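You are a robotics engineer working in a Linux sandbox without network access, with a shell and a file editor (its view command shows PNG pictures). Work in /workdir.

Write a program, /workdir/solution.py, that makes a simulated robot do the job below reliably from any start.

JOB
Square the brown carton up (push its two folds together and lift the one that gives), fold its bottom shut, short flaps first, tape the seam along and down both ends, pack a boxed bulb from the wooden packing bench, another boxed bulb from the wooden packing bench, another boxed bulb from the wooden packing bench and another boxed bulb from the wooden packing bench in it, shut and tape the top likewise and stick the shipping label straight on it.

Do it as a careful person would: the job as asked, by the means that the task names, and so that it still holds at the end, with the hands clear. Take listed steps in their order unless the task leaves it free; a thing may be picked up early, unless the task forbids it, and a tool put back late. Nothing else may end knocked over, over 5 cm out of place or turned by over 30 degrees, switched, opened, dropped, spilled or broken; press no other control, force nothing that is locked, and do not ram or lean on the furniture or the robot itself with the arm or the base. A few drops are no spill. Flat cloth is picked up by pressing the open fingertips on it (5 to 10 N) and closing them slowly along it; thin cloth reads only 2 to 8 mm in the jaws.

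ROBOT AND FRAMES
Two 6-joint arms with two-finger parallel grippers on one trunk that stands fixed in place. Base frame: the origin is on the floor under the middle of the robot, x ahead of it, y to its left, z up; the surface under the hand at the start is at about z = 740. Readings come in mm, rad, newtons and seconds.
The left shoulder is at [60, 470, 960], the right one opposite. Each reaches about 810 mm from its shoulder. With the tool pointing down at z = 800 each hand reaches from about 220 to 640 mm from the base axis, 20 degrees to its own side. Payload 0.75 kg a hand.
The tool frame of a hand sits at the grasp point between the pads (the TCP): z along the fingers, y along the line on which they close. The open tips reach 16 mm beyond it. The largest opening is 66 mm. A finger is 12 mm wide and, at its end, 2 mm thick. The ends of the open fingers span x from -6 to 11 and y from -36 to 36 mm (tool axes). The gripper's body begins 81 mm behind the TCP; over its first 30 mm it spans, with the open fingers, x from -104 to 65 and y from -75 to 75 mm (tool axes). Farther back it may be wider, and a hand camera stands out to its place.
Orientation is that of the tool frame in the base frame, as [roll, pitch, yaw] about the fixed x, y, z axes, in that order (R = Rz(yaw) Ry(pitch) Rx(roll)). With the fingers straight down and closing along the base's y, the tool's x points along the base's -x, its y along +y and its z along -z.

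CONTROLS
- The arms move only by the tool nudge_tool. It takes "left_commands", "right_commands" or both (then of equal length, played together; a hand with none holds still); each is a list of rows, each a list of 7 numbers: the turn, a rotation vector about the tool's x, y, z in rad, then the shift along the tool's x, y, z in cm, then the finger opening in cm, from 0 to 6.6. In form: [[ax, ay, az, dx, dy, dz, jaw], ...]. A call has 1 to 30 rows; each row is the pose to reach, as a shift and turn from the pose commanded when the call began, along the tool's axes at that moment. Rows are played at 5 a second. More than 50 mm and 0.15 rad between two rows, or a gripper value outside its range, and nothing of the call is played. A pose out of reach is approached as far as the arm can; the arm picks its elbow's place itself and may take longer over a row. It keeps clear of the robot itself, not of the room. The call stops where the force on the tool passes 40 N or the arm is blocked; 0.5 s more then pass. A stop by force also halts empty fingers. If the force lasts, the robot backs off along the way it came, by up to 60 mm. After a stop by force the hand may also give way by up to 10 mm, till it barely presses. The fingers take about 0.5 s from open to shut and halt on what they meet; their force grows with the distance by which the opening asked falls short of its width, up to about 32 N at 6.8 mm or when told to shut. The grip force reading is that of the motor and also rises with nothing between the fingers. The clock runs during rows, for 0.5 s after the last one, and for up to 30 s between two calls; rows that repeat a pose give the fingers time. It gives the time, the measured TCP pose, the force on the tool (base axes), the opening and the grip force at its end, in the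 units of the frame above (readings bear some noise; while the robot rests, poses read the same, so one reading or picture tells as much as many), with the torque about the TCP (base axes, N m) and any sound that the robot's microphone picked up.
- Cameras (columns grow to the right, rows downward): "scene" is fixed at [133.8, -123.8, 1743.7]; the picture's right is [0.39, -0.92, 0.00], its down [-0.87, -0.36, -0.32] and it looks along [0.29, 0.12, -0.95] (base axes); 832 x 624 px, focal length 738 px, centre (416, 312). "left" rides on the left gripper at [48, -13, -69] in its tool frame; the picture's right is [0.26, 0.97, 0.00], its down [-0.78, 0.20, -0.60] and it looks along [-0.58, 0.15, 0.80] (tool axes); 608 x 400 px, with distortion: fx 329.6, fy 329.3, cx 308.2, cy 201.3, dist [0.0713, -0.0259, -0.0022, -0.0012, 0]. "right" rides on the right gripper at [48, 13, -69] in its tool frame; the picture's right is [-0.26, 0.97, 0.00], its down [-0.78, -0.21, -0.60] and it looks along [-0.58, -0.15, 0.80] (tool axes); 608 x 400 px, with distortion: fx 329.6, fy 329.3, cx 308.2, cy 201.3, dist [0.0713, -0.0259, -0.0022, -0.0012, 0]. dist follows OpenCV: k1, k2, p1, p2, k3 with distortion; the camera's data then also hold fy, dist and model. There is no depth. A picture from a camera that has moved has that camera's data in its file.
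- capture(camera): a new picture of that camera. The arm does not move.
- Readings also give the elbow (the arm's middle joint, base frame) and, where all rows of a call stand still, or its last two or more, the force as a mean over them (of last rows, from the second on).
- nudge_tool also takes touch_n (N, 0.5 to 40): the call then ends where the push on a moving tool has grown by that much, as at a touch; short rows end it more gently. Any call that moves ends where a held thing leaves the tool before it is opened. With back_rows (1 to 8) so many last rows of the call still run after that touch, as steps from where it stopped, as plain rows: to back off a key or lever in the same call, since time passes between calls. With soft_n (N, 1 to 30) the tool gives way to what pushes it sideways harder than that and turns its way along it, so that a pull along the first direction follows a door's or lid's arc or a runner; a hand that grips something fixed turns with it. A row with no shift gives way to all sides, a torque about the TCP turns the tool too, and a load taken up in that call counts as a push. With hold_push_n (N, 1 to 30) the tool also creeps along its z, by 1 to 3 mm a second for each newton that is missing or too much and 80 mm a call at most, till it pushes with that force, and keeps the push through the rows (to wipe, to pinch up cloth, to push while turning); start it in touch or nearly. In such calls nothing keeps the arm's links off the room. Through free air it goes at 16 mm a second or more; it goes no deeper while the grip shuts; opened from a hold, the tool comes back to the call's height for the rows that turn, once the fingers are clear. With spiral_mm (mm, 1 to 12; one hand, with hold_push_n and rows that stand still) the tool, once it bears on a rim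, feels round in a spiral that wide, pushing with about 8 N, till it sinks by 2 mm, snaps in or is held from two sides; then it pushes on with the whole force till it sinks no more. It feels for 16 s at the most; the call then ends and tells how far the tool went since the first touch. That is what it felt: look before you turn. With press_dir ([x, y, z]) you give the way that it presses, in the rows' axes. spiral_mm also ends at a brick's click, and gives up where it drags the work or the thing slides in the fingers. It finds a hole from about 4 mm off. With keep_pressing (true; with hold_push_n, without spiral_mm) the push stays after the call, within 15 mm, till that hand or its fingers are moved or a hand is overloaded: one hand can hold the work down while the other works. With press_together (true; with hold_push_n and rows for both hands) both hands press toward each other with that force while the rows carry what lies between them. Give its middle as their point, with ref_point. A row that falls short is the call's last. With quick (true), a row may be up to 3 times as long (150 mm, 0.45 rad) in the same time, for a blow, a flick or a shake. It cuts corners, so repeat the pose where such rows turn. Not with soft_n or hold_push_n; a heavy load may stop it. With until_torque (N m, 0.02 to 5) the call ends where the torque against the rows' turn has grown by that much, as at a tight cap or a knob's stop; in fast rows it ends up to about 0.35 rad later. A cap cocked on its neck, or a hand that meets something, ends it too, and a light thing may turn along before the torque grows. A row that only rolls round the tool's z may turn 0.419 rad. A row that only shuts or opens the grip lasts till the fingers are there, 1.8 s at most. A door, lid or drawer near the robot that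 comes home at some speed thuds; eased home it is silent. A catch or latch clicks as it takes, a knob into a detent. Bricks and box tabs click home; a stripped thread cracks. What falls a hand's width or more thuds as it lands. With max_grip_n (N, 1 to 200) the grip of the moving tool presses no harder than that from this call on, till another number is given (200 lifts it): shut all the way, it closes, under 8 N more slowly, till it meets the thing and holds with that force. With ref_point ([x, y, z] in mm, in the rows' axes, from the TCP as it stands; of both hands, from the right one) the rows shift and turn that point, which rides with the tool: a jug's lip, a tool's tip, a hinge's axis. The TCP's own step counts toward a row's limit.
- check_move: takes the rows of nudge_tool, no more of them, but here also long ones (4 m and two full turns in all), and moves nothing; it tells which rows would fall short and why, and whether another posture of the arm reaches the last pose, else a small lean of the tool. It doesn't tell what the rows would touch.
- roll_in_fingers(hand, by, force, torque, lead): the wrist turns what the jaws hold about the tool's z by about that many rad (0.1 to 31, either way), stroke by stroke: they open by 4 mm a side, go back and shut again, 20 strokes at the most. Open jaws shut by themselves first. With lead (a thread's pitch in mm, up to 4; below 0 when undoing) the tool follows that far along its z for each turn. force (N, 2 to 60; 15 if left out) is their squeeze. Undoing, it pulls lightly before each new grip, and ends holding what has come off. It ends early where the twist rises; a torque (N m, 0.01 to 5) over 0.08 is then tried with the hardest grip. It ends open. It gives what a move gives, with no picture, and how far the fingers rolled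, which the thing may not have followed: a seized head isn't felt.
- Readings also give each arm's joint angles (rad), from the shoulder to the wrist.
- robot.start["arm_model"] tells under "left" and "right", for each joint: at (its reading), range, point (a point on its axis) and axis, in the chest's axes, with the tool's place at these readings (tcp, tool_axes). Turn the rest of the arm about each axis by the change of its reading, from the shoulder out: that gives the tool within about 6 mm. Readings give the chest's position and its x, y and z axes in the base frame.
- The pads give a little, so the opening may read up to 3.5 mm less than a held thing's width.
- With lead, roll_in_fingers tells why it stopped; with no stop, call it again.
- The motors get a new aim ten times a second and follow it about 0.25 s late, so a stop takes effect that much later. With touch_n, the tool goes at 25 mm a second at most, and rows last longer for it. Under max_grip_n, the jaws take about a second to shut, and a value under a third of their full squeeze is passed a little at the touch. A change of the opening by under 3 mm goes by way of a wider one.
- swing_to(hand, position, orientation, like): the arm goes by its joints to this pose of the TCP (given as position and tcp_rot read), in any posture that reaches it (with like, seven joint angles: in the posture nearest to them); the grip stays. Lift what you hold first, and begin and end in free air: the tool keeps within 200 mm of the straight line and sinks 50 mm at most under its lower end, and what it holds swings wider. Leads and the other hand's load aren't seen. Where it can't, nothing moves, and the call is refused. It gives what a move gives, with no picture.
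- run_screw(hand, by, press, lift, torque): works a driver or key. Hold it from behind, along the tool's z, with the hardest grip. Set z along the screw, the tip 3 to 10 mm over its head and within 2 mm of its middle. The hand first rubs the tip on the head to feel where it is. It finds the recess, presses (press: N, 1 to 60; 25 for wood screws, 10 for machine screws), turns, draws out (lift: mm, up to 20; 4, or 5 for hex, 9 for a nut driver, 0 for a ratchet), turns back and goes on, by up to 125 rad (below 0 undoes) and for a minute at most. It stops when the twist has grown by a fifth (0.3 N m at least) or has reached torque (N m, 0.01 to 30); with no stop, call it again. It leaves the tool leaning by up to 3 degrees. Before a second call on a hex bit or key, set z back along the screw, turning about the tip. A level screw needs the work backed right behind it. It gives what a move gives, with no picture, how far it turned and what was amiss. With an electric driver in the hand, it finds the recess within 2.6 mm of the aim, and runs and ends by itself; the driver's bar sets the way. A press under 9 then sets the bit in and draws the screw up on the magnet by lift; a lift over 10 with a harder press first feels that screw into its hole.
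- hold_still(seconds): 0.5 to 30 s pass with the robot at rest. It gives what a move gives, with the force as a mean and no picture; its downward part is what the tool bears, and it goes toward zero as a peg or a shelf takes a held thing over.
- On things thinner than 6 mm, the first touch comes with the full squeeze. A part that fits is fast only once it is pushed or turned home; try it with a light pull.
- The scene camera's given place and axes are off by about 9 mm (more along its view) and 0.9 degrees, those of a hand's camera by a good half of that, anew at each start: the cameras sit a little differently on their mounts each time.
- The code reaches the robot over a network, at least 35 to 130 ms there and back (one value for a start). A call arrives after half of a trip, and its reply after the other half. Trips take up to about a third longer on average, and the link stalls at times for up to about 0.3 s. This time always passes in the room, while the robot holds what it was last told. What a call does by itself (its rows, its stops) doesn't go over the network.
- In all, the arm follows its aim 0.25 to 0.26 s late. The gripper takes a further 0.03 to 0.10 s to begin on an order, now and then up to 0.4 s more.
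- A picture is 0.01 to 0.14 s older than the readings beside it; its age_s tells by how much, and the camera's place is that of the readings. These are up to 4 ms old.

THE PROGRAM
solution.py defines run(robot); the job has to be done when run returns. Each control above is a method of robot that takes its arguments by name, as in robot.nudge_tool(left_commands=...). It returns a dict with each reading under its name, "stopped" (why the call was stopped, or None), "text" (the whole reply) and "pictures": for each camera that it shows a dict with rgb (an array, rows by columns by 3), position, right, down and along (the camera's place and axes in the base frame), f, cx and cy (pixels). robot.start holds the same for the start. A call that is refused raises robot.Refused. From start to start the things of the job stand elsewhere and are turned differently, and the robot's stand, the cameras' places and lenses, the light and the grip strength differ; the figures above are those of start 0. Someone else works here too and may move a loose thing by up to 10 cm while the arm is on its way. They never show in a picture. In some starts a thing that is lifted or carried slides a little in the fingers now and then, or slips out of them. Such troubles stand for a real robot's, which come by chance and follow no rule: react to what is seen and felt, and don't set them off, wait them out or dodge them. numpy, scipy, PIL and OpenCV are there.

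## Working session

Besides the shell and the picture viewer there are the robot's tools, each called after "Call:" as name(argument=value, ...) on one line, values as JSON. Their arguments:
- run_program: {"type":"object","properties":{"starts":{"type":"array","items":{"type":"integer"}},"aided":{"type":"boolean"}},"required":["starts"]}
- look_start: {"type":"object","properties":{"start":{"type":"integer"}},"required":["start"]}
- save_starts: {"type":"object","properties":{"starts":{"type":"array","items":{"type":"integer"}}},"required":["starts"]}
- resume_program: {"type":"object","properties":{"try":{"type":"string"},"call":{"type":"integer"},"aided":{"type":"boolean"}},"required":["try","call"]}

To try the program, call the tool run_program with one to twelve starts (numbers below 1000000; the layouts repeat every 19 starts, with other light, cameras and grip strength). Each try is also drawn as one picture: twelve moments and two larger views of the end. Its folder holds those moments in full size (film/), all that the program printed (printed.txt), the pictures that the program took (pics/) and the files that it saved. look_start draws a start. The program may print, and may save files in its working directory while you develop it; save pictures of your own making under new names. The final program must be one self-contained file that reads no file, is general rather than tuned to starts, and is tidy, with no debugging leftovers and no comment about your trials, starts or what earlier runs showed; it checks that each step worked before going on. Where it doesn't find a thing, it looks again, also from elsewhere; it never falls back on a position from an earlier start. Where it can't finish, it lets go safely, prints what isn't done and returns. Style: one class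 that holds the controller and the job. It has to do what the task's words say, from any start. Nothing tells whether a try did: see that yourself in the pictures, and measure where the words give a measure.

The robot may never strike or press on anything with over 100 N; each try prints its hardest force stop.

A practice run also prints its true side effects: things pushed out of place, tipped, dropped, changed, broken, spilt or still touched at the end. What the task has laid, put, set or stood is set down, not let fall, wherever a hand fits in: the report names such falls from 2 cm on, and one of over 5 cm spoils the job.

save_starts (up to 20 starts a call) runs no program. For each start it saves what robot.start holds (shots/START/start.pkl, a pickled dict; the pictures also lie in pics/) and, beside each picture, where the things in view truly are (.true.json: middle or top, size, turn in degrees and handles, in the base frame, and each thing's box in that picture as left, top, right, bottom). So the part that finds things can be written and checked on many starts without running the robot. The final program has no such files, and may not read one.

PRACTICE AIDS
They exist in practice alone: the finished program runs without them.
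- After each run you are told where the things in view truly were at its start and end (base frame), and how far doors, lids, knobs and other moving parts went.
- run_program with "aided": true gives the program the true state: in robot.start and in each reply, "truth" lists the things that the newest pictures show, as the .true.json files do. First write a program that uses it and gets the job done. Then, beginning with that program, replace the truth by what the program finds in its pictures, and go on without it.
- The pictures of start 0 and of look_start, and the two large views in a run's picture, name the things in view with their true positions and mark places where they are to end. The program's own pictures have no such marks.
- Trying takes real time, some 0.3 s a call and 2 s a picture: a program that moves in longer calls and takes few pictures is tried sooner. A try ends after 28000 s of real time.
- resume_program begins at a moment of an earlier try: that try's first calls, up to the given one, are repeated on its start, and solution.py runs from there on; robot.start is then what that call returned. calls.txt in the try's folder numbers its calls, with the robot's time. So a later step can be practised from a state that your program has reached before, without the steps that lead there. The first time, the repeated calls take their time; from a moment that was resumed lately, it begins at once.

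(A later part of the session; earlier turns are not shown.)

Call:
run_program(starts=[110,111,112,113,114,115,116,117,118,119], aided=false)

```text
start 110: the program ran to its end; ended at 2154 s after 942 calls; force stops 0; side effects: none; picture: runs/104_start110/film.png
truly, at the start (base frame, mm): brown carton middle [390.0, -140.0, 742.0], turned -90.0 degrees; boxed bulb middle [435.0, 164.0, 764.0], turned 5.0 degrees; brown carton inside top [340.0, -140.0, 823.0], turned -90.0 degrees; boxed bulb middle [450.0, 67.0, 764.0], turned -64.0 degrees; boxed bulb middle [309.0, 165.0, 764.0], turned -4.0 degrees; boxed bulb middle [303.0, 70.0, 764.0], turned 3.0 degrees; shipping label middle [575.0, 115.0, 815.0], turned -90.0 degrees; brown carton left bottom flap middle [298.0, -100.0, 748.0], turned to 0.0 degrees (shut 90.0, open 0.0); brown carton front bottom flap middle [294.0, -140.0, 742.0], turned to 0.0 degrees (shut 90.0, open 0.0); brown carton left wall middle [390.0, -100.0, 748.0], turned to 2.0 degrees (shut 90.0, open 0.0); brown carton left top flap middle [482.0, -100.0, 748.0], turned to 0.0 degrees (shut 90.0, open 0.0); brown carton back bottom flap middle [294.0, -300.0, 751.0], turned to 0.0 degrees (shut 90.0, open 0.0); brown carton front top flap middle [486.0, -140.0, 742.0], turned to 0.0 degrees (shut 90.0, open 0.0); brown carton back wall middle [390.0, -300.0, 751.0], turned to 178.0 degrees (shut 90.0, open 0.0); brown carton back top flap middle [486.0, -300.0, 751.0], turned to 0.0 degrees (shut 90.0, open 0.0); label feeder middle [601.0, 115.0, 777.0], turned -90.0 degrees
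truly, at the end (base frame, mm): brown carton middle [420.0, -148.0, 797.0], turned -45.0 degrees; shipping label middle [385.0, -179.0, 855.0], turned -134.0 degrees; brown carton back top flap middle [334.0, -236.0, 853.0], turned to 90.0 degrees (shut 90.0, open 0.0); brown carton right top flap middle [420.0, -264.0, 849.0], turned to 90.0 degrees (shut 90.0, open 0.0); brown carton back wall middle [305.0, -265.0, 797.0], turned to 90.1 degrees (shut 90.0, open 0.0); brown carton right wall middle [449.0, -292.0, 797.0], turned to 89.9 degrees (shut 90.0, open 0.0); red tape gun middle [425.0, -549.0, 769.0], turned 4.0 degrees; brown carton front top flap middle [391.0, -177.0, 853.0], turned to 90.3 degrees (shut 90.0, open 0.0); brown carton left top flap middle [305.0, -150.0, 849.0], turned to 90.0 degrees (shut 90.0, open 0.0); brown carton left wall middle [276.0, -121.0, 797.0], turned to 89.9 degrees (shut 90.0, open 0.0); label feeder middle [601.0, 115.0, 777.0], turned -90.0 degrees; carton leaflet middle [642.0, -190.0, 873.0], turned -90.0 degrees
truly, parts that move: brown carton left bottom flap turns from 90 (shut) to 0 (open) degrees: 0 at the start, 0 to 96.2 on the way, 89.7 at the end; brown carton front bottom flap turns from 90 (shut) to 0 (open) degrees: 0 at the start, 0 to 90.3 on the way, 90 at the end; brown carton left wall turns from 90 (shut) to 0 (open) degrees: 2 at the start, 2 to 132.4 on the way, 89.9 at the end; brown carton left top flap turns from 90 (shut) to 0 (open) degrees: 0 at the start, 0 to 96.1 on the way, 90 at the end; brown carton back bottom flap turns from 90 (shut) to 0 (open) degrees: 0 at the start, 0 to 90.3 on the way, 90 at the end; brown carton front top flap turns from 90 (shut) to 0 (open) degrees: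 0 at the start, -41.3 to 90.3 on the way, 90.3 at the end; brown carton back wall turns from 90 (shut) to 0 (open) degrees: 178 at the start, 47.6 to 178 on the way, 90.1 at the end; brown carton back top flap turns from 90 (shut) to 0 (open) degrees: 0 at the start, -38.6 to 90.3 on the way, 90 at the end
Trying to square the carton up: the pictures show that it did not work
Trying to tape the bottom: the arm was stopped
Trying to tape the bottom: the arm was stopped
Trying to pack bulb 3: the arm was stopped
Trying to tape the top: the arm was stopped
The carton is packed, taped and labelled.

start 111: the program ran to its end; ended at 1487 s after 649 calls; force stops 0; side effects: none; picture: runs/104_start111/film.png
truly, at the start (base frame, mm): brown carton middle [416.0, -228.0, 742.0], turned -80.0 degrees; boxed bulb middle [362.0, 162.0, 764.0], turned 22.0 degrees; brown carton inside top [367.0, -237.0, 823.0], turned -80.0 degrees; boxed bulb middle [339.0, 10.0, 764.0], turned -18.0 degrees; boxed bulb middle [497.0, 162.0, 764.0], turned 4.0 degrees; boxed bulb middle [468.0, 17.0, 764.0], turned 167.0 degrees; shipping label middle [631.0, 99.0, 815.0], turned -67.0 degrees; brown carton left wall middle [409.0, -189.0, 748.0], turned to 2.0 degrees (shut 90.0, open 0.0); brown carton left bottom flap middle [317.0, -205.0, 748.0], turned to 0.0 degrees (shut 90.0, open 0.0); brown carton front bottom flap middle [321.0, -245.0, 742.0], turned to 0.0 degrees (shut 90.0, open 0.0); brown carton left top flap middle [500.0, -173.0, 748.0], turned to 0.0 degrees (shut 90.0, open 0.0); brown carton front top flap middle [510.0, -212.0, 742.0], turned to 0.0 degrees (shut 90.0, open 0.0); brown carton back wall middle [443.0, -386.0, 751.0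], turned to 178.0 degrees (shut 90.0, open 0.0); brown carton back bottom flap middle [349.0, -403.0, 751.0], turned to 0.0 degrees (shut 90.0, open 0.0); brown carton back top flap middle [538.0, -369.0, 751.0], turned to 0.0 degrees (shut 90.0, open 0.0); carton leaflet middle [691.0, -237.0, 873.0], turned -91.0 degrees
truly, at the end (base frame, mm): brown carton middle [452.0, -157.0, 797.0], turned -45.0 degrees; shipping label middle [419.0, -185.0, 855.0], turned -137.0 degrees; brown carton back top flap middle [365.0, -244.0, 853.0], turned to 90.0 degrees (shut 90.0, open 0.0); brown carton back wall middle [336.0, -273.0, 797.0], turned to 90.1 degrees (shut 90.0, open 0.0); brown carton right top flap middle [451.0, -272.0, 849.0], turned to 90.0 degrees (shut 90.0, open 0.0); brown carton right wall middle [480.0, -301.0, 797.0], turned to 89.9 degrees (shut 90.0, open 0.0); brown carton front top flap middle [423.0, -185.0, 853.0], turned to 90.3 degrees (shut 90.0, open 0.0); brown carton left top flap middle [336.0, -157.0, 849.0], turned to 90.0 degrees (shut 90.0, open 0.0); brown carton left wall middle [308.0, -129.0, 797.0], turned to 89.9 degrees (shut 90.0, open 0.0); red tape gun middle [557.0, -571.0, 769.0], turned -6.0 degrees; label feeder middle [655.0, 109.0, 777.0], turned -67.0 degrees
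truly, parts that move: brown carton left wall turns from 90 (shut) to 0 (open) degrees: 2 at the start, 2 to 133.3 on the way, 89.9 at the end; brown carton left bottom flap turns from 90 (shut) to 0 (open) degrees: 0 at the start, 0 to 95.9 on the way, 89.7 at the end; brown carton front bottom flap turns from 90 (shut) to 0 (open) degrees: 0 at the start, 0 to 90.3 on the way, 90 at the end; brown carton left top flap turns from 90 (shut) to 0 (open) degrees: 0 at the start, 0 to 96.2 on the way, 90 at the end; brown carton front top flap turns from 90 (shut) to 0 (open) degrees: 0 at the start, -42.5 to 90.3 on the way, 90.3 at the end; brown carton back wall turns from 90 (shut) to 0 (open) degrees: 178 at the start, 46.7 to 178 on the way, 90.1 at the end; brown carton back bottom flap turns from 90 (shut) to 0 (open) degrees: 0 at the start, 0 to 90.3 on the way, 90 at the end; brown carton back top flap turns from 90 (shut) to 0 (open) degrees: 0 at the start, -41.7 to 90.3 on the way, 90 at the end
The carton is packed, taped and labelled.

start 112: the program ran to its end; ended at 1687 s after 743 calls; force stops 1, the hardest at 48 N; side effects: none; picture: runs/104_start112/film.png
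truly, at the start (base frame, mm): brown carton middle [402.0, -194.0, 742.0], turned -99.0 degrees; boxed bulb middle [477.0, 20.0, 764.0], turned -82.0 degrees; brown carton inside top [353.0, -186.0, 823.0], turned -99.0 degrees; boxed bulb middle [469.0, 205.0, 764.0], turned -20.0 degrees; boxed bulb middle [339.0, 158.0, 764.0], turned -6.0 degrees; boxed bulb middle [337.0, 81.0, 764.0], turned -7.0 degrees; shipping label middle [607.0, 145.0, 815.0], turned -65.0 degrees; brown carton left bottom flap middle [317.0, -140.0, 748.0], turned to 0.0 degrees (shut 90.0, open 0.0); brown carton front bottom flap middle [307.0, -179.0, 742.0], turned to 0.0 degrees (shut 90.0, open 0.0); brown carton left wall middle [409.0, -155.0, 748.0], turned to 2.0 degrees (shut 90.0, open 0.0); brown carton left top flap middle [500.0, -169.0, 748.0], turned to 0.0 degrees (shut 90.0, open 0.0); brown carton back bottom flap middle [282.0, -337.0, 751.0], turned to 0.0 degrees (shut 90.0, open 0.0); brown carton front top flap middle [498.0, -209.0, 742.0], turned to 0.0 degrees (shut 90.0, open 0.0); brown carton back wall middle [377.0, -352.0, 751.0], turned to 178.0 degrees (shut 90.0, open 0.0); brown carton right bottom flap middle [280.0, -377.0, 745.0], turned to -0.0 degrees (shut 90.0, open 0.0); brown carton right wall middle [371.0, -392.0, 745.0], turned to 2.0 degrees (shut 90.0, open 0.0)
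truly, at the end (base frame, mm): brown carton middle [445.0, -151.0, 797.0], turned -44.0 degrees; shipping label middle [412.0, -184.0, 855.0], turned -134.0 degrees; brown carton back top flap middle [360.0, -240.0, 853.0], turned to 90.1 degrees (shut 90.0, open 0.0); brown carton back wall middle [332.0, -269.0, 797.0], turned to 90.1 degrees (shut 90.0, open 0.0); brown carton right top flap middle [447.0, -266.0, 849.0], turned to 90.0 degrees (shut 90.0, open 0.0); brown carton right wall middle [476.0, -294.0, 797.0], turned to 89.9 degrees (shut 90.0, open 0.0); brown carton front top flap middle [417.0, -180.0, 853.0], turned to 90.3 degrees (shut 90.0, open 0.0); brown carton left top flap middle [330.0, -154.0, 849.0], turned to 90.0 degrees (shut 90.0, open 0.0); brown carton left wall middle [300.0, -126.0, 797.0], turned to 89.9 degrees (shut 90.0, open 0.0); red tape gun middle [565.0, -565.0, 769.0], turned 22.0 degrees; label feeder middle [631.0, 156.0, 777.0], turned -65.0 degrees
truly, parts that move: brown carton left bottom flap turns from 90 (shut) to 0 (open) degrees: 0 at the start, 0 to 96.2 on the way, 89.7 at the end; brown carton front bottom flap turns from 90 (shut) to 0 (open) degrees: 0 at the start, 0 to 90.3 on the way, 90.1 at the end; brown carton left wall turns from 90 (shut) to 0 (open) degrees: 2 at the start, 2 to 132.9 on the way, 89.9 at the end; brown carton left top flap turns from 90 (shut) to 0 (open) degrees: 0 at the start, 0 to 96.2 on the way, 90 at the end; brown carton back bottom flap turns from 90 (shut) to 0 (open) degrees: 0 at the start, 0 to 90.3 on the way, 90 at the end; brown carton front top flap turns from 90 (shut) to 0 (open) degrees: 0 at the start, -41.3 to 90.3 on the way, 90.3 at the end; brown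 carton back wall turns from 90 (shut) to 0 (open) degrees: 178 at the start, 47.1 to 178 on the way, 90.1 at the end; brown carton right bottom flap turns from 90 (shut) to 0 (open) degrees: -0 at the start, -0 to 96.1 on the way, 89.7 at the end
Trying to move the bulbs out of the way: the arm was stopped
Trying to square the carton up: the arm was stopped
Trying to square the carton up: the carton is not where it was
Trying to square the carton up: the carton is not where it was
Trying to square the carton up: the carton is not where it was
The carton is packed, taped and labelled.

start 113: the program ran to its end; ended at 1500 s after 681 calls; force stops 0; side effects: none; picture: runs/104_start113/film.png
truly, at the start (base frame, mm): brown carton middle [390.0, -140.0, 742.0], turned -90.0 degrees; boxed bulb middle [309.0, 165.0, 764.0], turned -4.0 degrees; brown carton inside top [340.0, -140.0, 823.0], turned -90.0 degrees; boxed bulb middle [303.0, 70.0, 764.0], turned 3.0 degrees; boxed bulb middle [435.0, 164.0, 764.0], turned 5.0 degrees; boxed bulb middle [455.0, 55.0, 764.0], turned 78.0 degrees; shipping label middle [575.0, 115.0, 815.0], turned -90.0 degrees; brown carton left bottom flap middle [298.0, -100.0, 748.0], turned to 0.0 degrees (shut 90.0, open 0.0); brown carton left wall middle [390.0, -100.0, 748.0], turned to 2.0 degrees (shut 90.0, open 0.0); brown carton front bottom flap middle [294.0, -140.0, 742.0], turned to 0.0 degrees (shut 90.0, open 0.0); brown carton left top flap middle [482.0, -100.0, 748.0], turned to 0.0 degrees (shut 90.0, open 0.0); brown carton front top flap middle [486.0, -140.0, 742.0], turned to 0.0 degrees (shut 90.0, open 0.0); label feeder middle [601.0, 115.0, 777.0], turned -90.0 degrees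; brown carton back bottom flap middle [294.0, -300.0, 751.0], turned to 0.0 degrees (shut 90.0, open 0.0); brown carton back wall middle [390.0, -300.0, 751.0], turned to 178.0 degrees (shut 90.0, open 0.0); carton leaflet middle [642.0, -190.0, 873.0], turned -90.0 degrees
truly, at the end (base frame, mm): brown carton middle [416.0, -154.0, 797.0], turned -45.0 degrees; shipping label middle [385.0, -186.0, 855.0], turned -135.0 degrees; brown carton back top flap middle [329.0, -241.0, 853.0], turned to 90.0 degrees (shut 90.0, open 0.0); brown carton right top flap middle [415.0, -269.0, 849.0], turned to 90.0 degrees (shut 90.0, open 0.0); brown carton back wall middle [300.0, -270.0, 797.0], turned to 90.1 degrees (shut 90.0, open 0.0); brown carton right wall middle [444.0, -298.0, 797.0], turned to 89.9 degrees (shut 90.0, open 0.0); brown carton front top flap middle [387.0, -183.0, 853.0], turned to 90.3 degrees (shut 90.0, open 0.0); brown carton left top flap middle [301.0, -154.0, 849.0], turned to 90.0 degrees (shut 90.0, open 0.0); red tape gun middle [428.0, -555.0, 769.0], turned 1.0 degrees; brown carton left wall middle [272.0, -125.0, 797.0], turned to 89.9 degrees (shut 90.0, open 0.0); label feeder middle [601.0, 115.0, 777.0], turned -90.0 degrees
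truly, parts that move: brown carton left bottom flap turns from 90 (shut) to 0 (open) degrees: 0 at the start, 0 to 96.5 on the way, 89.7 at the end; brown carton left wall turns from 90 (shut) to 0 (open) degrees: 2 at the start, 2 to 132.1 on the way, 89.9 at the end; brown carton front bottom flap turns from 90 (shut) to 0 (open) degrees: 0 at the start, 0 to 90.3 on the way, 90 at the end; brown carton left top flap turns from 90 (shut) to 0 (open) degrees: 0 at the start, 0 to 96.8 on the way, 90 at the end; brown carton front top flap turns from 90 (shut) to 0 (open) degrees: 0 at the start, -42 to 90.3 on the way, 90.3 at the end; brown carton back bottom flap turns from 90 (shut) to 0 (open) degrees: 0 at the start, 0 to 90.3 on the way, 90 at the end; brown carton back wall turns from 90 (shut) to 0 (open) degrees: 178 at the start, 47.9 to 178 on the way, 90.1 at the end; brown carton back top flap turns from 90 (shut) to 0 (open) degrees: 0 at the start, -40.6 to 90.3 on the way, 90 at the end
Trying to pack bulb 3: the bulb is not in the fingers
The carton is packed, taped and labelled.

start 114: the program ran to its end; ended at 1736 s after 736 calls; force stops 0; side effects: none; picture: runs/104_start114/film.png
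truly, at the start (base frame, mm): brown carton middle [390.0, -140.0, 742.0], turned -90.0 degrees; boxed bulb middle [303.0, 70.0, 764.0], turned 3.0 degrees; brown carton inside top [340.0, -140.0, 823.0], turned -90.0 degrees; boxed bulb middle [407.0, 20.0, 764.0], turned 178.0 degrees; boxed bulb middle [435.0, 164.0, 764.0], turned 5.0 degrees; boxed bulb middle [309.0, 165.0, 764.0], turned -4.0 degrees; shipping label middle [575.0, 115.0, 815.0], turned -90.0 degrees; label feeder middle [601.0, 115.0, 777.0], turned -90.0 degrees; brown carton left bottom flap middle [298.0, -100.0, 748.0], turned to 0.0 degrees (shut 90.0, open 0.0); brown carton front bottom flap middle [294.0, -140.0, 742.0], turned to 0.0 degrees (shut 90.0, open 0.0); brown carton left wall middle [390.0, -100.0, 748.0], turned to 2.0 degrees (shut 90.0, open 0.0); brown carton back bottom flap middle [294.0, -300.0, 751.0], turned to 0.0 degrees (shut 90.0, open 0.0); brown carton left top flap middle [482.0, -100.0, 748.0], turned to 0.0 degrees (shut 90.0, open 0.0); brown carton back wall middle [390.0, -300.0, 751.0], turned to 178.0 degrees (shut 90.0, open 0.0); brown carton front top flap middle [486.0, -140.0, 742.0], turned to 0.0 degrees (shut 90.0, open 0.0); brown carton back top flap middle [486.0, -300.0, 751.0], turned to 0.0 degrees (shut 90.0, open 0.0)
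truly, at the end (base frame, mm): brown carton middle [433.0, 15.0, 797.0], turned -90.0 degrees; shipping label middle [385.0, 14.0, 855.0], turned 180.0 degrees; brown carton left top flap middle [351.0, 96.0, 849.0], turned to 89.9 degrees (shut 90.0, open 0.0); red tape gun middle [425.0, -552.0, 769.0], turned 4.0 degrees; brown carton left wall middle [350.0, 136.0, 797.0], turned to 89.8 degrees (shut 90.0, open 0.0); brown carton back top flap middle [310.0, 14.0, 853.0], turned to 89.8 degrees (shut 90.0, open 0.0); brown carton front top flap middle [392.0, 15.0, 853.0], turned to 90.2 degrees (shut 90.0, open 0.0); brown carton right wall middle [351.0, -107.0, 797.0], turned to 89.8 degrees (shut 90.0, open 0.0); brown carton right top flap middle [351.0, -67.0, 849.0], turned to 89.9 degrees (shut 90.0, open 0.0); brown carton back wall middle [269.0, 14.0, 797.0], turned to 90.2 degrees (shut 90.0, open 0.0); label feeder middle [601.0, 115.0, 777.0], turned -90.0 degrees; carton leaflet middle [642.0, -190.0, 873.0], turned -90.0 degrees
truly, parts that move: brown carton left bottom flap turns from 90 (shut) to 0 (open) degrees: 0 at the start, 0 to 96.2 on the way, 89.7 at the end; brown carton front bottom flap turns from 90 (shut) to 0 (open) degrees: 0 at the start, 0 to 90.3 on the way, 90 at the end; brown carton left wall turns from 90 (shut) to 0 (open) degrees: 2 at the start, 2 to 132.7 on the way, 89.8 at the end; brown carton back bottom flap turns from 90 (shut) to 0 (open) degrees: 0 at the start, 0 to 90.3 on the way, 90 at the end; brown carton left top flap turns from 90 (shut) to 0 (open) degrees: 0 at the start, 0 to 96.7 on the way, 89.9 at the end; brown carton back wall turns from 90 (shut) to 0 (open) degrees: 178 at the start,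 47.3 to 178 on the way, 90.2 at the end; brown carton front top flap turns from 90 (shut) to 0 (open) degrees: 0 at the start, -42.4 to 90.3 on the way, 90.2 at the end; brown carton back top flap turns from 90 (shut) to 0 (open) degrees: 0 at the start, -39.8 to 90.3 on the way, 89.8 at the end
Trying to tape the bottom: the arm was stopped
Trying to tape the top: the arm was stopped
The carton is packed, taped and labelled.

start 115: the program ran to its end; ended at 1481 s after 642 calls; force stops 0; side effects: none; picture: runs/104_start115/film.png
truly, at the start (base frame, mm): brown carton middle [443.0, -229.0, 742.0], turned -88.0 degrees; boxed bulb middle [332.0, 89.0, 764.0], turned 18.0 degrees; brown carton inside top [394.0, -230.0, 823.0], turned -88.0 degrees; boxed bulb middle [450.0, 80.0, 764.0], turned -3.0 degrees; boxed bulb middle [504.0, -9.0, 764.0], turned 21.0 degrees; boxed bulb middle [377.0, -29.0, 764.0], turned 5.0 degrees; shipping label middle [641.0, 73.0, 815.0], turned -73.0 degrees; brown carton left bottom flap middle [349.0, -192.0, 748.0], turned to 0.0 degrees (shut 90.0, open 0.0); brown carton left wall middle [442.0, -188.0, 748.0], turned to 2.0 degrees (shut 90.0, open 0.0); brown carton front bottom flap middle [347.0, -232.0, 742.0], turned to 0.0 degrees (shut 90.0, open 0.0); brown carton left top flap middle [534.0, -185.0, 748.0], turned to 0.0 degrees (shut 90.0, open 0.0); brown carton front top flap middle [539.0, -225.0, 742.0], turned to 0.0 degrees (shut 90.0, open 0.0); brown carton back bottom flap middle [353.0, -392.0, 751.0], turned to 0.0 degrees (shut 90.0, open 0.0); brown carton back wall middle [449.0, -388.0, 751.0], turned to 178.0 degrees (shut 90.0, open 0.0); carton leaflet middle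 [692.0, -240.0, 873.0], turned -90.0 degrees; brown carton back top flap middle [545.0, -385.0, 751.0], turned to 0.0 degrees (shut 90.0, open 0.0)
truly, at the end (base frame, mm): brown carton middle [445.0, -157.0, 797.0], turned -45.0 degrees; shipping label middle [413.0, -187.0, 855.0], turned -137.0 degrees; brown carton back top flap middle [359.0, -244.0, 853.0], turned to 90.0 degrees (shut 90.0, open 0.0); brown carton back wall middle [330.0, -273.0, 797.0], turned to 90.1 degrees (shut 90.0, open 0.0); brown carton right top flap middle [446.0, -272.0, 849.0], turned to 90.0 degrees (shut 90.0, open 0.0); brown carton right wall middle [474.0, -301.0, 797.0], turned to 89.9 degrees (shut 90.0, open 0.0); brown carton front top flap middle [417.0, -186.0, 853.0], turned to 90.3 degrees (shut 90.0, open 0.0); brown carton left top flap middle [330.0, -158.0, 849.0], turned to 90.0 degrees (shut 90.0, open 0.0); brown carton left wall middle [301.0, -129.0, 797.0], turned to 89.9 degrees (shut 90.0, open 0.0); label feeder middle [666.0, 81.0, 777.0], turned -73.0 degrees; red tape gun middle [581.0, -632.0, 769.0], turned 29.0 degrees
truly, parts that move: brown carton left bottom flap turns from 90 (shut) to 0 (open) degrees: 0 at the start, 0 to 95.9 on the way, 89.7 at the end; brown carton left wall turns from 90 (shut) to 0 (open) degrees: 2 at the start, 2 to 134.8 on the way, 89.9 at the end; brown carton front bottom flap turns from 90 (shut) to 0 (open) degrees: 0 at the start, 0 to 90.3 on the way, 90 at the end; brown carton left top flap turns from 90 (shut) to 0 (open) degrees: 0 at the start, 0 to 96.2 on the way, 90 at the end; brown carton front top flap turns from 90 (shut) to 0 (open) degrees: 0 at the start, -42.4 to 90.3 on the way, 90.3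 at the end; brown carton back bottom flap turns from 90 (shut) to 0 (open) degrees: 0 at the start, 0 to 90.3 on the way, 90 at the end; brown carton back wall turns from 90 (shut) to 0 (open) degrees: 178 at the start, 45.2 to 178 on the way, 90.1 at the end; brown carton back top flap turns from 90 (shut) to 0 (open) degrees: 0 at the start, -39.4 to 90.3 on the way, 90 at the end
The carton is packed, taped and labelled.

start 116: the program ran to its end; ended at 474 s after 247 calls; force stops 0; side effects: none; picture: runs/104_start116/film.png
truly, at the start (base frame, mm): brown carton middle [418.0, -231.0, 742.0], turned -100.0 degrees; boxed bulb middle [462.0, 110.0, 764.0], turned 14.0 degrees; brown carton inside top [369.0, -223.0, 823.0], turned -100.0 degrees; boxed bulb middle [470.0, 24.0, 764.0], turned -4.0 degrees; boxed bulb middle [340.0, 5.0, 764.0], turned 12.0 degrees; boxed bulb middle [347.0, 135.0, 764.0], turned 22.0 degrees; shipping label middle [609.0, 79.0, 815.0], turned -104.0 degrees; brown carton left bottom flap middle [334.0, -175.0, 748.0], turned to 0.0 degrees (shut 90.0, open 0.0); brown carton front bottom flap middle [323.0, -214.0, 742.0], turned to 0.0 degrees (shut 90.0, open 0.0); brown carton left wall middle [425.0, -192.0, 748.0], turned to 2.0 degrees (shut 90.0, open 0.0); brown carton back bottom flap middle [294.0, -371.0, 751.0], turned to 0.0 degrees (shut 90.0, open 0.0); brown carton back wall middle [389.0, -389.0, 751.0], turned to 178.0 degrees (shut 90.0, open 0.0); brown carton left top flap middle [516.0, -209.0, 748.0], turned to 0.0 degrees (shut 90.0, open 0.0); brown carton front top flap middle [513.0, -249.0, 742.0], turned to 0.0 degrees (shut 90.0, open 0.0); brown carton right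 bottom flap middle [291.0, -411.0, 745.0], turned to -0.0 degrees (shut 90.0, open 0.0); brown carton right wall middle [382.0, -428.0, 745.0], turned to 2.0 degrees (shut 90.0, open 0.0)
truly, at the end (base frame, mm): brown carton middle [396.0, -56.0, 742.0], turned -92.0 degrees; boxed bulb middle [293.0, 290.0, 764.0], turned 90.0 degrees; brown carton inside top [346.0, -54.0, 823.0], turned -92.0 degrees; boxed bulb middle [365.0, 290.0, 764.0], turned 90.0 degrees; boxed bulb middle [439.0, 290.0, 764.0], turned -90.0 degrees; boxed bulb middle [513.0, 291.0, 764.0], turned 91.0 degrees; shipping label middle [609.0, 79.0, 815.0], turned -104.0 degrees; brown carton right bottom flap middle [296.0, -252.0, 745.0], turned to -0.0 degrees (shut 90.0, open 0.0); brown carton right wall middle [388.0, -256.0, 745.0], turned to 2.0 degrees (shut 90.0, open 0.0); brown carton back bottom flap middle [294.0, -212.0, 751.0], turned to 0.0 degrees (shut 90.0, open 0.0); brown carton back wall middle [390.0, -215.0, 751.0], turned to 178.0 degrees (shut 90.0, open 0.0); brown carton right top flap middle [481.0, -259.0, 745.0], turned to -0.0 degrees (shut 90.0, open 0.0); brown carton back top flap middle [486.0, -219.0, 751.0], turned to 0.0 degrees (shut 90.0, open 0.0); red tape gun middle [525.0, -590.0, 769.0], turned -14.0 degrees
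truly, parts that move: brown carton left bottom flap turns from 90 (shut) to 0 (open) degrees: 0 at the start, 0 to 0 on the way, 0 at the end; brown carton front bottom flap turns from 90 (shut) to 0 (open) degrees: 0 at the start, 0 to 0.2 on the way, 0.2 at the end; brown carton left wall turns from 90 (shut) to 0 (open) degrees: 2 at the start, 2 to 2 on the way, 2 at the end; brown carton back bottom flap turns from 90 (shut) to 0 (open) degrees: 0 at the start, 0 to 0 on the way, 0 at the end; brown carton back wall turns from 90 (shut) to 0 (open) degrees: 178 at the start, 178 to 178 on the way, 178 at the end; brown carton left top flap turns from 90 (shut) to 0 (open) degrees: 0 at the start, 0 to 0 on the way, 0 at the end; brown carton front top flap turns from 90 (shut) to 0 (open) degrees: 0 at the start, 0 to 0.1 on the way, 0.1 at the end; brown carton right bottom flap turns from 90 (shut) to 0 (open) degrees: -0 at the start, -0 to -0 on the way, -0 at the end
Trying to square the carton up: the carton is not where it was
Trying to square the carton up: the carton is not where it was
Trying to square the carton up: the carton is not where it was
Trying to square the carton up: the carton is not where it was
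Trying to square the carton up: the carton is not where it was
Trying to square the carton up: the carton is not where it was
Trying to square the carton up: the carton is not where it was
Trying to square the carton up: the carton is not where it was
Not done: square the carton up; stand the carton on end; fold the bottom shut; tape the bottom; put the tape gun back; turn the carton over; open the top; pack bulb 1; pack bulb 2; pack bulb 3; pack bulb 4; fold the top shut; tape the top; stick the label on

start 117: the program ran to its end; ended at 1458 s after 658 calls; force stops 0; side effects: none; picture: runs/104_start117/film.png
truly, at the start (base frame, mm): brown carton middle [435.0, -98.0, 742.0], turned -97.0 degrees; boxed bulb middle [343.0, 114.0, 764.0], turned -3.0 degrees; brown carton inside top [386.0, -91.0, 823.0], turned -97.0 degrees; boxed bulb middle [484.0, 110.0, 764.0], turned -158.0 degrees; boxed bulb middle [476.0, 201.0, 764.0], turned 13.0 degrees; boxed bulb middle [337.0, 201.0, 764.0], turned 1.0 degrees; shipping label middle [662.0, 191.0, 815.0], turned -77.0 degrees; brown carton left bottom flap middle [349.0, -46.0, 748.0], turned to 0.0 degrees (shut 90.0, open 0.0); brown carton front bottom flap middle [340.0, -86.0, 742.0], turned to 0.0 degrees (shut 90.0, open 0.0); brown carton left wall middle [441.0, -58.0, 748.0], turned to 2.0 degrees (shut 90.0, open 0.0); brown carton left top flap middle [532.0, -70.0, 748.0], turned to 0.0 degrees (shut 90.0, open 0.0); brown carton back bottom flap middle [320.0, -244.0, 751.0], turned to 0.0 degrees (shut 90.0, open 0.0); brown carton front top flap middle [531.0, -110.0, 742.0], turned to 0.0 degrees (shut 90.0, open 0.0); brown carton back wall middle [415.0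, -256.0, 751.0], turned to 178.0 degrees (shut 90.0, open 0.0); brown carton back top flap middle [511.0, -269.0, 751.0], turned to 0.0 degrees (shut 90.0, open 0.0); carton leaflet middle [692.0, -140.0, 873.0], turned -90.0 degrees
truly, at the end (base frame, mm): brown carton middle [450.0, -150.0, 797.0], turned -44.0 degrees; shipping label middle [419.0, -182.0, 855.0], turned -134.0 degrees; brown carton back top flap middle [364.0, -239.0, 853.0], turned to 89.9 degrees (shut 90.0, open 0.0); brown carton back wall middle [336.0, -268.0, 797.0], turned to 90.1 degrees (shut 90.0, open 0.0); brown carton right top flap middle [451.0, -265.0, 849.0], turned to 90.0 degrees (shut 90.0, open 0.0); brown carton right wall middle [480.0, -294.0, 797.0], turned to 89.9 degrees (shut 90.0, open 0.0); brown carton front top flap middle [421.0, -179.0, 853.0], turned to 90.3 degrees (shut 90.0, open 0.0); brown carton left top flap middle [334.0, -152.0, 849.0], turned to 90.0 degrees (shut 90.0, open 0.0); brown carton left wall middle [305.0, -124.0, 797.0], turned to 89.9 degrees (shut 90.0, open 0.0); red tape gun middle [570.0, -527.0, 769.0], turned -12.0 degrees; label feeder middle [688.0, 196.0, 777.0], turned -77.0 degrees
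truly, parts that move: brown carton left bottom flap turns from 90 (shut) to 0 (open) degrees: 0 at the start, 0 to 95.8 on the way, 89.7 at the end; brown carton front bottom flap turns from 90 (shut) to 0 (open) degrees: 0 at the start, 0 to 90.3 on the way, 90 at the end; brown carton left wall turns from 90 (shut) to 0 (open) degrees: 2 at the start, 2 to 133 on the way, 89.9 at the end; brown carton left top flap turns from 90 (shut) to 0 (open) degrees: 0 at the start, 0 to 96.2 on the way, 90 at the end; brown carton back bottom flap turns from 90 (shut) to 0 (open) degrees: 0 at the start, 0 to 90.3 on the way, 90 at the end; brown carton front top flap turns from 90 (shut) to 0 (open) degrees: 0 at the start, -40.9 to 90.3 on the way, 90.3 at the end; brown carton back wall turns from 90 (shut) to 0 (open) degrees: 178 at the start, 47 to 178 on the way, 90.1 at the end; brown carton back top flap turns from 90 (shut) to 0 (open) degrees: 0 at the start, -39.7 to 90.3 on the way, 89.9 at the end
The carton is packed, taped and labelled.

start 118: the program ran to its end; ended at 1585 s after 686 calls; force stops 0; side effects: none; picture: runs/104_start118/film.png
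truly, at the start (base frame, mm): brown carton middle [390.0, -140.0, 742.0], turned -90.0 degrees; boxed bulb middle [464.0, 43.0, 764.0], turned -77.0 degrees; brown carton inside top [340.0, -140.0, 823.0], turned -90.0 degrees; boxed bulb middle [435.0, 164.0, 764.0], turned 5.0 degrees; boxed bulb middle [303.0, 70.0, 764.0], turned 3.0 degrees; boxed bulb middle [309.0, 165.0, 764.0], turned -4.0 degrees; shipping label middle [575.0, 115.0, 815.0], turned -90.0 degrees; brown carton left bottom flap middle [298.0, -100.0, 748.0], turned to 0.0 degrees (shut 90.0, open 0.0); brown carton front bottom flap middle [294.0, -140.0, 742.0], turned to 0.0 degrees (shut 90.0, open 0.0); brown carton left wall middle [390.0, -100.0, 748.0], turned to 2.0 degrees (shut 90.0, open 0.0); brown carton back bottom flap middle [294.0, -300.0, 751.0], turned to 0.0 degrees (shut 90.0, open 0.0); brown carton left top flap middle [482.0, -100.0, 748.0], turned to 0.0 degrees (shut 90.0, open 0.0); brown carton front top flap middle [486.0, -140.0, 742.0], turned to 0.0 degrees (shut 90.0, open 0.0); brown carton back wall middle [390.0, -300.0, 751.0], turned to 178.0 degrees (shut 90.0, open 0.0); label feeder middle [601.0, 115.0, 777.0], turned -90.0 degrees; brown carton back top flap middle [486.0, -300.0, 751.0], turned to 0.0 degrees (shut 90.0, open 0.0)
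truly, at the end (base frame, mm): brown carton middle [427.0, -155.0, 797.0], turned -46.0 degrees; shipping label middle [395.0, -190.0, 855.0], turned -135.0 degrees; brown carton back top flap middle [340.0, -242.0, 853.0], turned to 90.1 degrees (shut 90.0, open 0.0); brown carton right top flap middle [426.0, -271.0, 849.0], turned to 90.0 degrees (shut 90.0, open 0.0); brown carton back wall middle [311.0, -270.0, 797.0], turned to 90.2 degrees (shut 90.0, open 0.0); brown carton right wall middle [454.0, -300.0, 797.0], turned to 89.8 degrees (shut 90.0, open 0.0); brown carton front top flap middle [398.0, -184.0, 853.0], turned to 90.3 degrees (shut 90.0, open 0.0); red tape gun middle [434.0, -554.0, 769.0], turned 1.0 degrees; brown carton left top flap middle [312.0, -155.0, 849.0], turned to 90.0 degrees (shut 90.0, open 0.0); brown carton left wall middle [284.0, -126.0, 797.0], turned to 89.8 degrees (shut 90.0, open 0.0); label feeder middle [601.0, 115.0, 777.0], turned -90.0 degrees; carton leaflet middle [642.0, -190.0, 873.0], turned -90.0 degrees
truly, parts that move: brown carton left bottom flap turns from 90 (shut) to 0 (open) degrees: 0 at the start, 0 to 96.4 on the way, 89.7 at the end; brown carton front bottom flap turns from 90 (shut) to 0 (open) degrees: 0 at the start, 0 to 90.3 on the way, 90 at the end; brown carton left wall turns from 90 (shut) to 0 (open) degrees: 2 at the start, 2 to 132.2 on the way, 89.8 at the end; brown carton back bottom flap turns from 90 (shut) to 0 (open) degrees: 0 at the start, 0 to 90.3 on the way, 90 at the end; brown carton left top flap turns from 90 (shut) to 0 (open) degrees: 0 at the start, 0 to 96.6 on the way, 90 at the end; brown carton front top flap turns from 90 (shut) to 0 (open) degrees: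 0 at the start, -39.8 to 90.3 on the way, 90.3 at the end; brown carton back wall turns from 90 (shut) to 0 (open) degrees: 178 at the start, 47.8 to 178 on the way, 90.2 at the end; brown carton back top flap turns from 90 (shut) to 0 (open) degrees: 0 at the start, -40.1 to 90.3 on the way, 90.1 at the end
Trying to pack bulb 4: the bulb is not in the fingers
The carton is packed, taped and labelled.

start 119: the program ran to its end; ended at 1485 s after 663 calls; force stops 0; side effects: none; picture: runs/104_start119/film.png
truly, at the start (base frame, mm): brown carton middle [429.0, -100.0, 742.0], turned -107.0 degrees; boxed bulb middle [351.0, 260.0, 764.0], turned 4.0 degrees; brown carton inside top [382.0, -85.0, 823.0], turned -107.0 degrees; boxed bulb middle [476.0, 115.0, 764.0], turned -175.0 degrees; boxed bulb middle [342.0, 146.0, 764.0], turned 3.0 degrees; boxed bulb middle [512.0, 252.0, 764.0], turned -21.0 degrees; shipping label middle [642.0, 151.0, 815.0], turned -85.0 degrees; brown carton left wall middle [441.0, -61.0, 748.0], turned to 2.0 degrees (shut 90.0, open 0.0); brown carton front bottom flap middle [337.0, -72.0, 742.0], turned to 0.0 degrees (shut 90.0, open 0.0); brown carton left bottom flap middle [352.0, -34.0, 748.0], turned to 0.0 degrees (shut 90.0, open 0.0); brown carton back wall middle [383.0, -253.0, 751.0], turned to 178.0 degrees (shut 90.0, open 0.0); brown carton front top flap middle [521.0, -128.0, 742.0], turned to 0.0 degrees (shut 90.0, open 0.0); brown carton left top flap middle [529.0, -88.0, 748.0], turned to 0.0 degrees (shut 90.0, open 0.0); brown carton back bottom flap middle [291.0, -225.0, 751.0], turned to 0.0 degrees (shut 90.0, open 0.0); brown carton back top flap middle [475.0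, -281.0, 751.0], turned to 0.0 degrees (shut 90.0, open 0.0); carton leaflet middle [692.0, -140.0, 873.0], turned -90.0 degrees
truly, at the end (base frame, mm): brown carton middle [450.0, -148.0, 797.0], turned -43.0 degrees; shipping label middle [414.0, -179.0, 855.0], turned -133.0 degrees; brown carton back top flap middle [365.0, -237.0, 853.0], turned to 90.1 degrees (shut 90.0, open 0.0); brown carton back wall middle [337.0, -267.0, 797.0], turned to 90.2 degrees (shut 90.0, open 0.0); brown carton right top flap middle [452.0, -263.0, 849.0], turned to 90.0 degrees (shut 90.0, open 0.0); brown carton right wall middle [482.0, -291.0, 797.0], turned to 89.8 degrees (shut 90.0, open 0.0); brown carton front top flap middle [422.0, -177.0, 853.0], turned to 90.3 degrees (shut 90.0, open 0.0); brown carton left top flap middle [335.0, -152.0, 849.0], turned to 90.0 degrees (shut 90.0, open 0.0); brown carton left wall middle [305.0, -124.0, 797.0], turned to 89.8 degrees (shut 90.0, open 0.0); red tape gun middle [572.0, -467.0, 769.0], turned -4.0 degrees; label feeder middle [668.0, 153.0, 777.0], turned -85.0 degrees
truly, parts that move: brown carton left wall turns from 90 (shut) to 0 (open) degrees: 2 at the start, 2 to 133.2 on the way, 89.8 at the end; brown carton front bottom flap turns from 90 (shut) to 0 (open) degrees: 0 at the start, 0 to 90.3 on the way, 90 at the end; brown carton left bottom flap turns from 90 (shut) to 0 (open) degrees: 0 at the start, 0 to 96.1 on the way, 89.7 at the end; brown carton back wall turns from 90 (shut) to 0 (open) degrees: 178 at the start, 46.8 to 178 on the way, 90.2 at the end; brown carton front top flap turns from 90 (shut) to 0 (open) degrees: 0 at the start, -42.3 to 90.3 on the way, 90.3 at the end; brown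 carton left top flap turns from 90 (shut) to 0 (open) degrees: 0 at the start, 0 to 96.4 on the way, 90 at the end; brown carton back bottom flap turns from 90 (shut) to 0 (open) degrees: 0 at the start, 0 to 90.3 on the way, 90 at the end; brown carton back top flap turns from 90 (shut) to 0 (open) degrees: 0 at the start, -38.2 to 90.3 on the way, 90.1 at the end
The carton is packed, taped and labelled.
```

```bash
cd /workdir/src; grep -n "not where it was\|the arm was stopped" *.py; sed -n 1,175p d_job.py
```

```text
b_ctrl.py:94:                raise RuntimeError("the arm was stopped")
c_see.py:212:            raise RuntimeError("it is not where it was")
c_see.py:219:            raise RuntimeError("the carton is not where it was")
    # ------------------------------------------------------------------ places on the bench

    def park(self, *hands):
        self.swing({h: pose([300, 420 * SIDE[h], 1000], DOWN) for h in hands or HANDS})

    def work_spot(self, height):
        """Where both hands reach all round the carton."""
        return flat(max(378, self.near_edge + 128), min(15, self.left_end - 352), BENCH + height, 0)

    def station(self, height):
        """Where the gun can reach down both ends of the carton."""
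        return flat(0.55 * self.near_edge + 247, -215, BENCH + height, 46)

    # ------------------------------------------------------------------ the bulbs

    def around_bulb(self, index):
        """What a hand has to keep clear of at a bulb: the label's feeder, the carton and the other bulbs."""
        boxes = [(self.label @ pose([8, 0, -38]), [66, 60, 38])]
        if self.folds is not None:
            boxes.append((self.carton, HALF + FLAP * Z))
        return boxes + [(bulb, BULB) for k, bulb in self.bulbs.items() if k != index]

    def plan_bulb_grasp(self, index, leans):
        """The plainest way in reach to take a bulb: the tool's pose, its hold, and the jaw.

        A hand that is twisted or tilted a little against the bulb turns it into line as it shuts.
        """
        ways = []
        hands = [(61, 0, 0), *product([OPEN], (0, 12, -12), (0, 14, -14))]
        sides = [turn(X, 90 * k) for k in range(4)] if on_end(self.bulbs[index]) else [np.eye(3), turn(Z, 180)]
        for (lean, back), side, (jaw, twist, tilt) in product(leans, sides, hands):
            hold = bulb_grasp(lean, back)
            grasp = self.bulbs[index] @ pose(R=side) @ pose(hold[2, 3] * Z, turn(Z, twist) @ turn(X, tilt))
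            grasp = grasp @ shifted(hold, -hold[2, 3] * Z)
            angles = [solve("left", shifted(grasp, up * Z), 0.08) for up in (0, 75)]
            if all(q is not None and q[4] > 0.25 for q in angles):
                room = clearance(place(grasp, hand_outline(jaw)), self.around_bulb(index))
                cost = lean + 2 * abs(twist) + 2 * abs(tilt) + 5 * grasp[:2, 0].sum() - 6 * min(room, 9) - jaw
                ways.append((cost, grasp, hold, jaw))
        if not ways:
            raise RuntimeError("a bulb is out of reach")
        return min(ways, key=lambda way: way[0])[1:]

    def pick_bulb(self, index, leans):
        grasp, hold, jaw = self.plan_bulb_grasp(index, leans)
        self.swing({"left": shifted(grasp, 75 * Z)}, OPEN)
        seen = self.confirm(bulb_thing(self.bulbs[index], KNOWN), "left")
        grasp, self.bulbs[index] = seen @ inverse(self.bulbs[index]) @ grasp, seen
        self.move("left", goal(shifted(grasp, 45 * Z), jaw=jaw), speed=90)
        self.move("left", grasp, speed=90, touch_n=18)
        self.grip("left", 0, 8)
        self.check_bulb()
        self.taken_from = grasp
        under_label = 22 - clearance(place(seen, BULB_ROOM * 0.8), [(self.label, [*LABEL, 100])])
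        away = -np.clip(under_label, 0, 25) * self.label[:3, 0]
        self.move("left", shifted(grasp, away + 14 * Z), shifted(grasp, away + 75 * Z), speed=120)
        return hold

    def check_bulb(self):
        if not 42 < self.opening("left") < 56:
            raise RuntimeError("the bulb is not in the fingers")

    def release_bulb(self, jaw):
        self.check_bulb()
        if self.miss("left")[2] > 14:
            raise RuntimeError("something is under the bulb")
        self.grip("left", jaw)
        self.taken_from = None

    def set_down(self, grasp):
        self.swing({"left": shifted(grasp, 75 * Z)})
        self.move("left", shifted(grasp, 12 * Z), speed=120)
        self.move("left", grasp, speed=30)
        self.release_bulb(62)
        self.move("left", shifted(grasp, 75 * Z))

    def set_aside(self, index):
        """Lay a bulb in a row at the bench's left end, out of the carton's way."""
        slots = [flat(max(275, self.near_edge + 36) + 73 * k, min(380, self.left_end - 52), BENCH + BULB[2], 90)
                 for k in range(4)]
        free = [slot for slot in slots if clearance(place(slot, BULB_ROOM), self.around_bulb(index)) > 0]
        if not free:
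            raise RuntimeError("there is no room for a bulb")
        leans = [(lean, back) for lean in range(0, 36, 7) for back in (lean / 2, 22)]
        hold = self.pick_bulb(index, [(44, 26), (50, 26)] if on_end(self.bulbs[index]) else leans)
        self.set_down(free[0] @ pose(R=turn(Z, 180)) @ hold)
        self.bulbs[index] = free[0]
        self.bulbs[index] = self.confirm(bulb_thing(free[0], KNOWN), "left")

    def clear_bulb(self, index):
        if self.again:
            self.look_for_bulbs()
        self.set_aside(index)

    def pack_bulb(self, index, end, side):
        """Set a bulb down in one quarter of the carton, the hand tilted to stay between the flaps."""
        if self.again:
            self.look_for_bulbs()
            if on_end(self.bulbs[index]) or self.bulbs[index][1, 3] < self.left_end - 130:
                self.set_aside(index)
        tilt = 15
        hold = self.pick_bulb(index, [(20 if end < 0 else 0, 8)])
        rest = FLOOR + BULB[2] * (cos(tilt) + sin(tilt))

        def inside(y, z, lean=0):
            R = turn(X, -lean) @ turn(Y, -side * tilt) @ turn(Z, end * 90)
            return self.carton @ pose([side * 32, y, z], R) @ hold

        way = [inside(50, 195, 15), inside(end * 54, 85), inside(end * 54, rest + 12)]
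        self.move("left", shifted(self.aimed("left"), 150 * Z))
        self.swing({"left": way[0]})
        self.unmoved()
        self.move("left", *way[1:], speed=80)
        self.move("left", inside(end * 54, rest - 1), speed=30)
        self.release_bulb(OPEN)
        del self.bulbs[index]
        self.move("left", *way[::-1], speed=100)
        self.move("left", shifted(way[0], 150 * Y))

    # ------------------------------------------------------------------ squaring the carton up

    def on_fold(self, hand, blank, gap=0, force=0, up=0):
        """The goal of a hand whose shut fingertips stand on the bench against its fold of the blank."""
        side = SIDE[hand]
        lean = 42 if hand == "left" else -12
        R = aim([0, -sin(lean), -cos(lean)], -X)
        return goal(blank @ tips_at([0, side * (203.5 + gap), 1 + up], R), -side * force * blank[:3, 1], 0)

    def blank_spot(self):
        """Where both hands reach the folds of the blank, and its flaps stay short of the label."""
        label = place(self.label, sheet(-LABEL[0], 0, -LABEL[1], LABEL[1]))[:, 0].min()
        return flat(min(max(385, self.near_edge + 140), label - 158), min(-110, self.left_end - 470), BENCH, 0)

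    def drag_blank(self):
        """Slide the blank into the clear under the right hand's fingertips."""
        def pressing(blank, up=0, force=0):
            return goal(blank @ tips_at([0, 0, 11 + up], DOWN), -force * Z, OPEN)

        self.swing({"right": pressing(self.blank, 70)[0]}, OPEN)
        self.unmoved()
        self.move("right", pressing(self.blank, 14), speed=100)
        self.move("right", pressing(self.blank), pressing(self.blank, force=12), speed=30)
        self.blank = self.blank_spot()
        self.move("right", pressing(self.blank, force=12), speed=60, spin=0.2)
        self.move("right", pressing(self.blank), pressing(self.blank, 70), speed=80)

    def square(self):
        """Take the blank between its folds, set it straight, and raise it to a tube.

        The squeeze only opens it if the left fingertip meets its fold right between the two layers.
        """
        lying, blank = self.blank, self.blank_spot()

        def folds(blank, gap=0, force=0, up=0):
            return lambda h: self.on_fold(h, blank, gap, force, up)

        def balked():
            """How much farther apart the hands stand than they were aimed."""
            return self.miss("left")[1] - self.miss("right")[1]

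        def raised(angle, force, inward=0):
            """The right hand's goal at the fold that swings up about the lower layer's crease."""
            R = turn(Y, -np.interp(angle, [30, 85], [0, 28])) @ turn(X, np.interp(angle, [20, 85], [12, -18])) @ DOWN
            fold = np.array([0, inward - 40 - 160 * cos(angle), 7 + 160 * sin(angle)])
            return goal(blank @ pose(fold - R @ [0, 7, 4], R), force, 0)

        def across(angle, force):
            force = force * unit([0, 240 + 160 * cos(angle), -160 * sin(angle)])
            return {"left": self.on_fold("left", blank, 0, force[1], bench + np.interp(angle, [12, 24], [1.3, -0.5])),
                    "right": raised(angle, force - Z, np.interp(angle, [25, 50], [spare, 0]))}

        self.swing({h: folds(lying, 16, up=90)(h)[0] for h in HANDS}, 0)
        self.unmoved()
        self.together(folds(lying, 16, up=12), speed=100)
        self.together(folds(lying, 14), speed=25)
```

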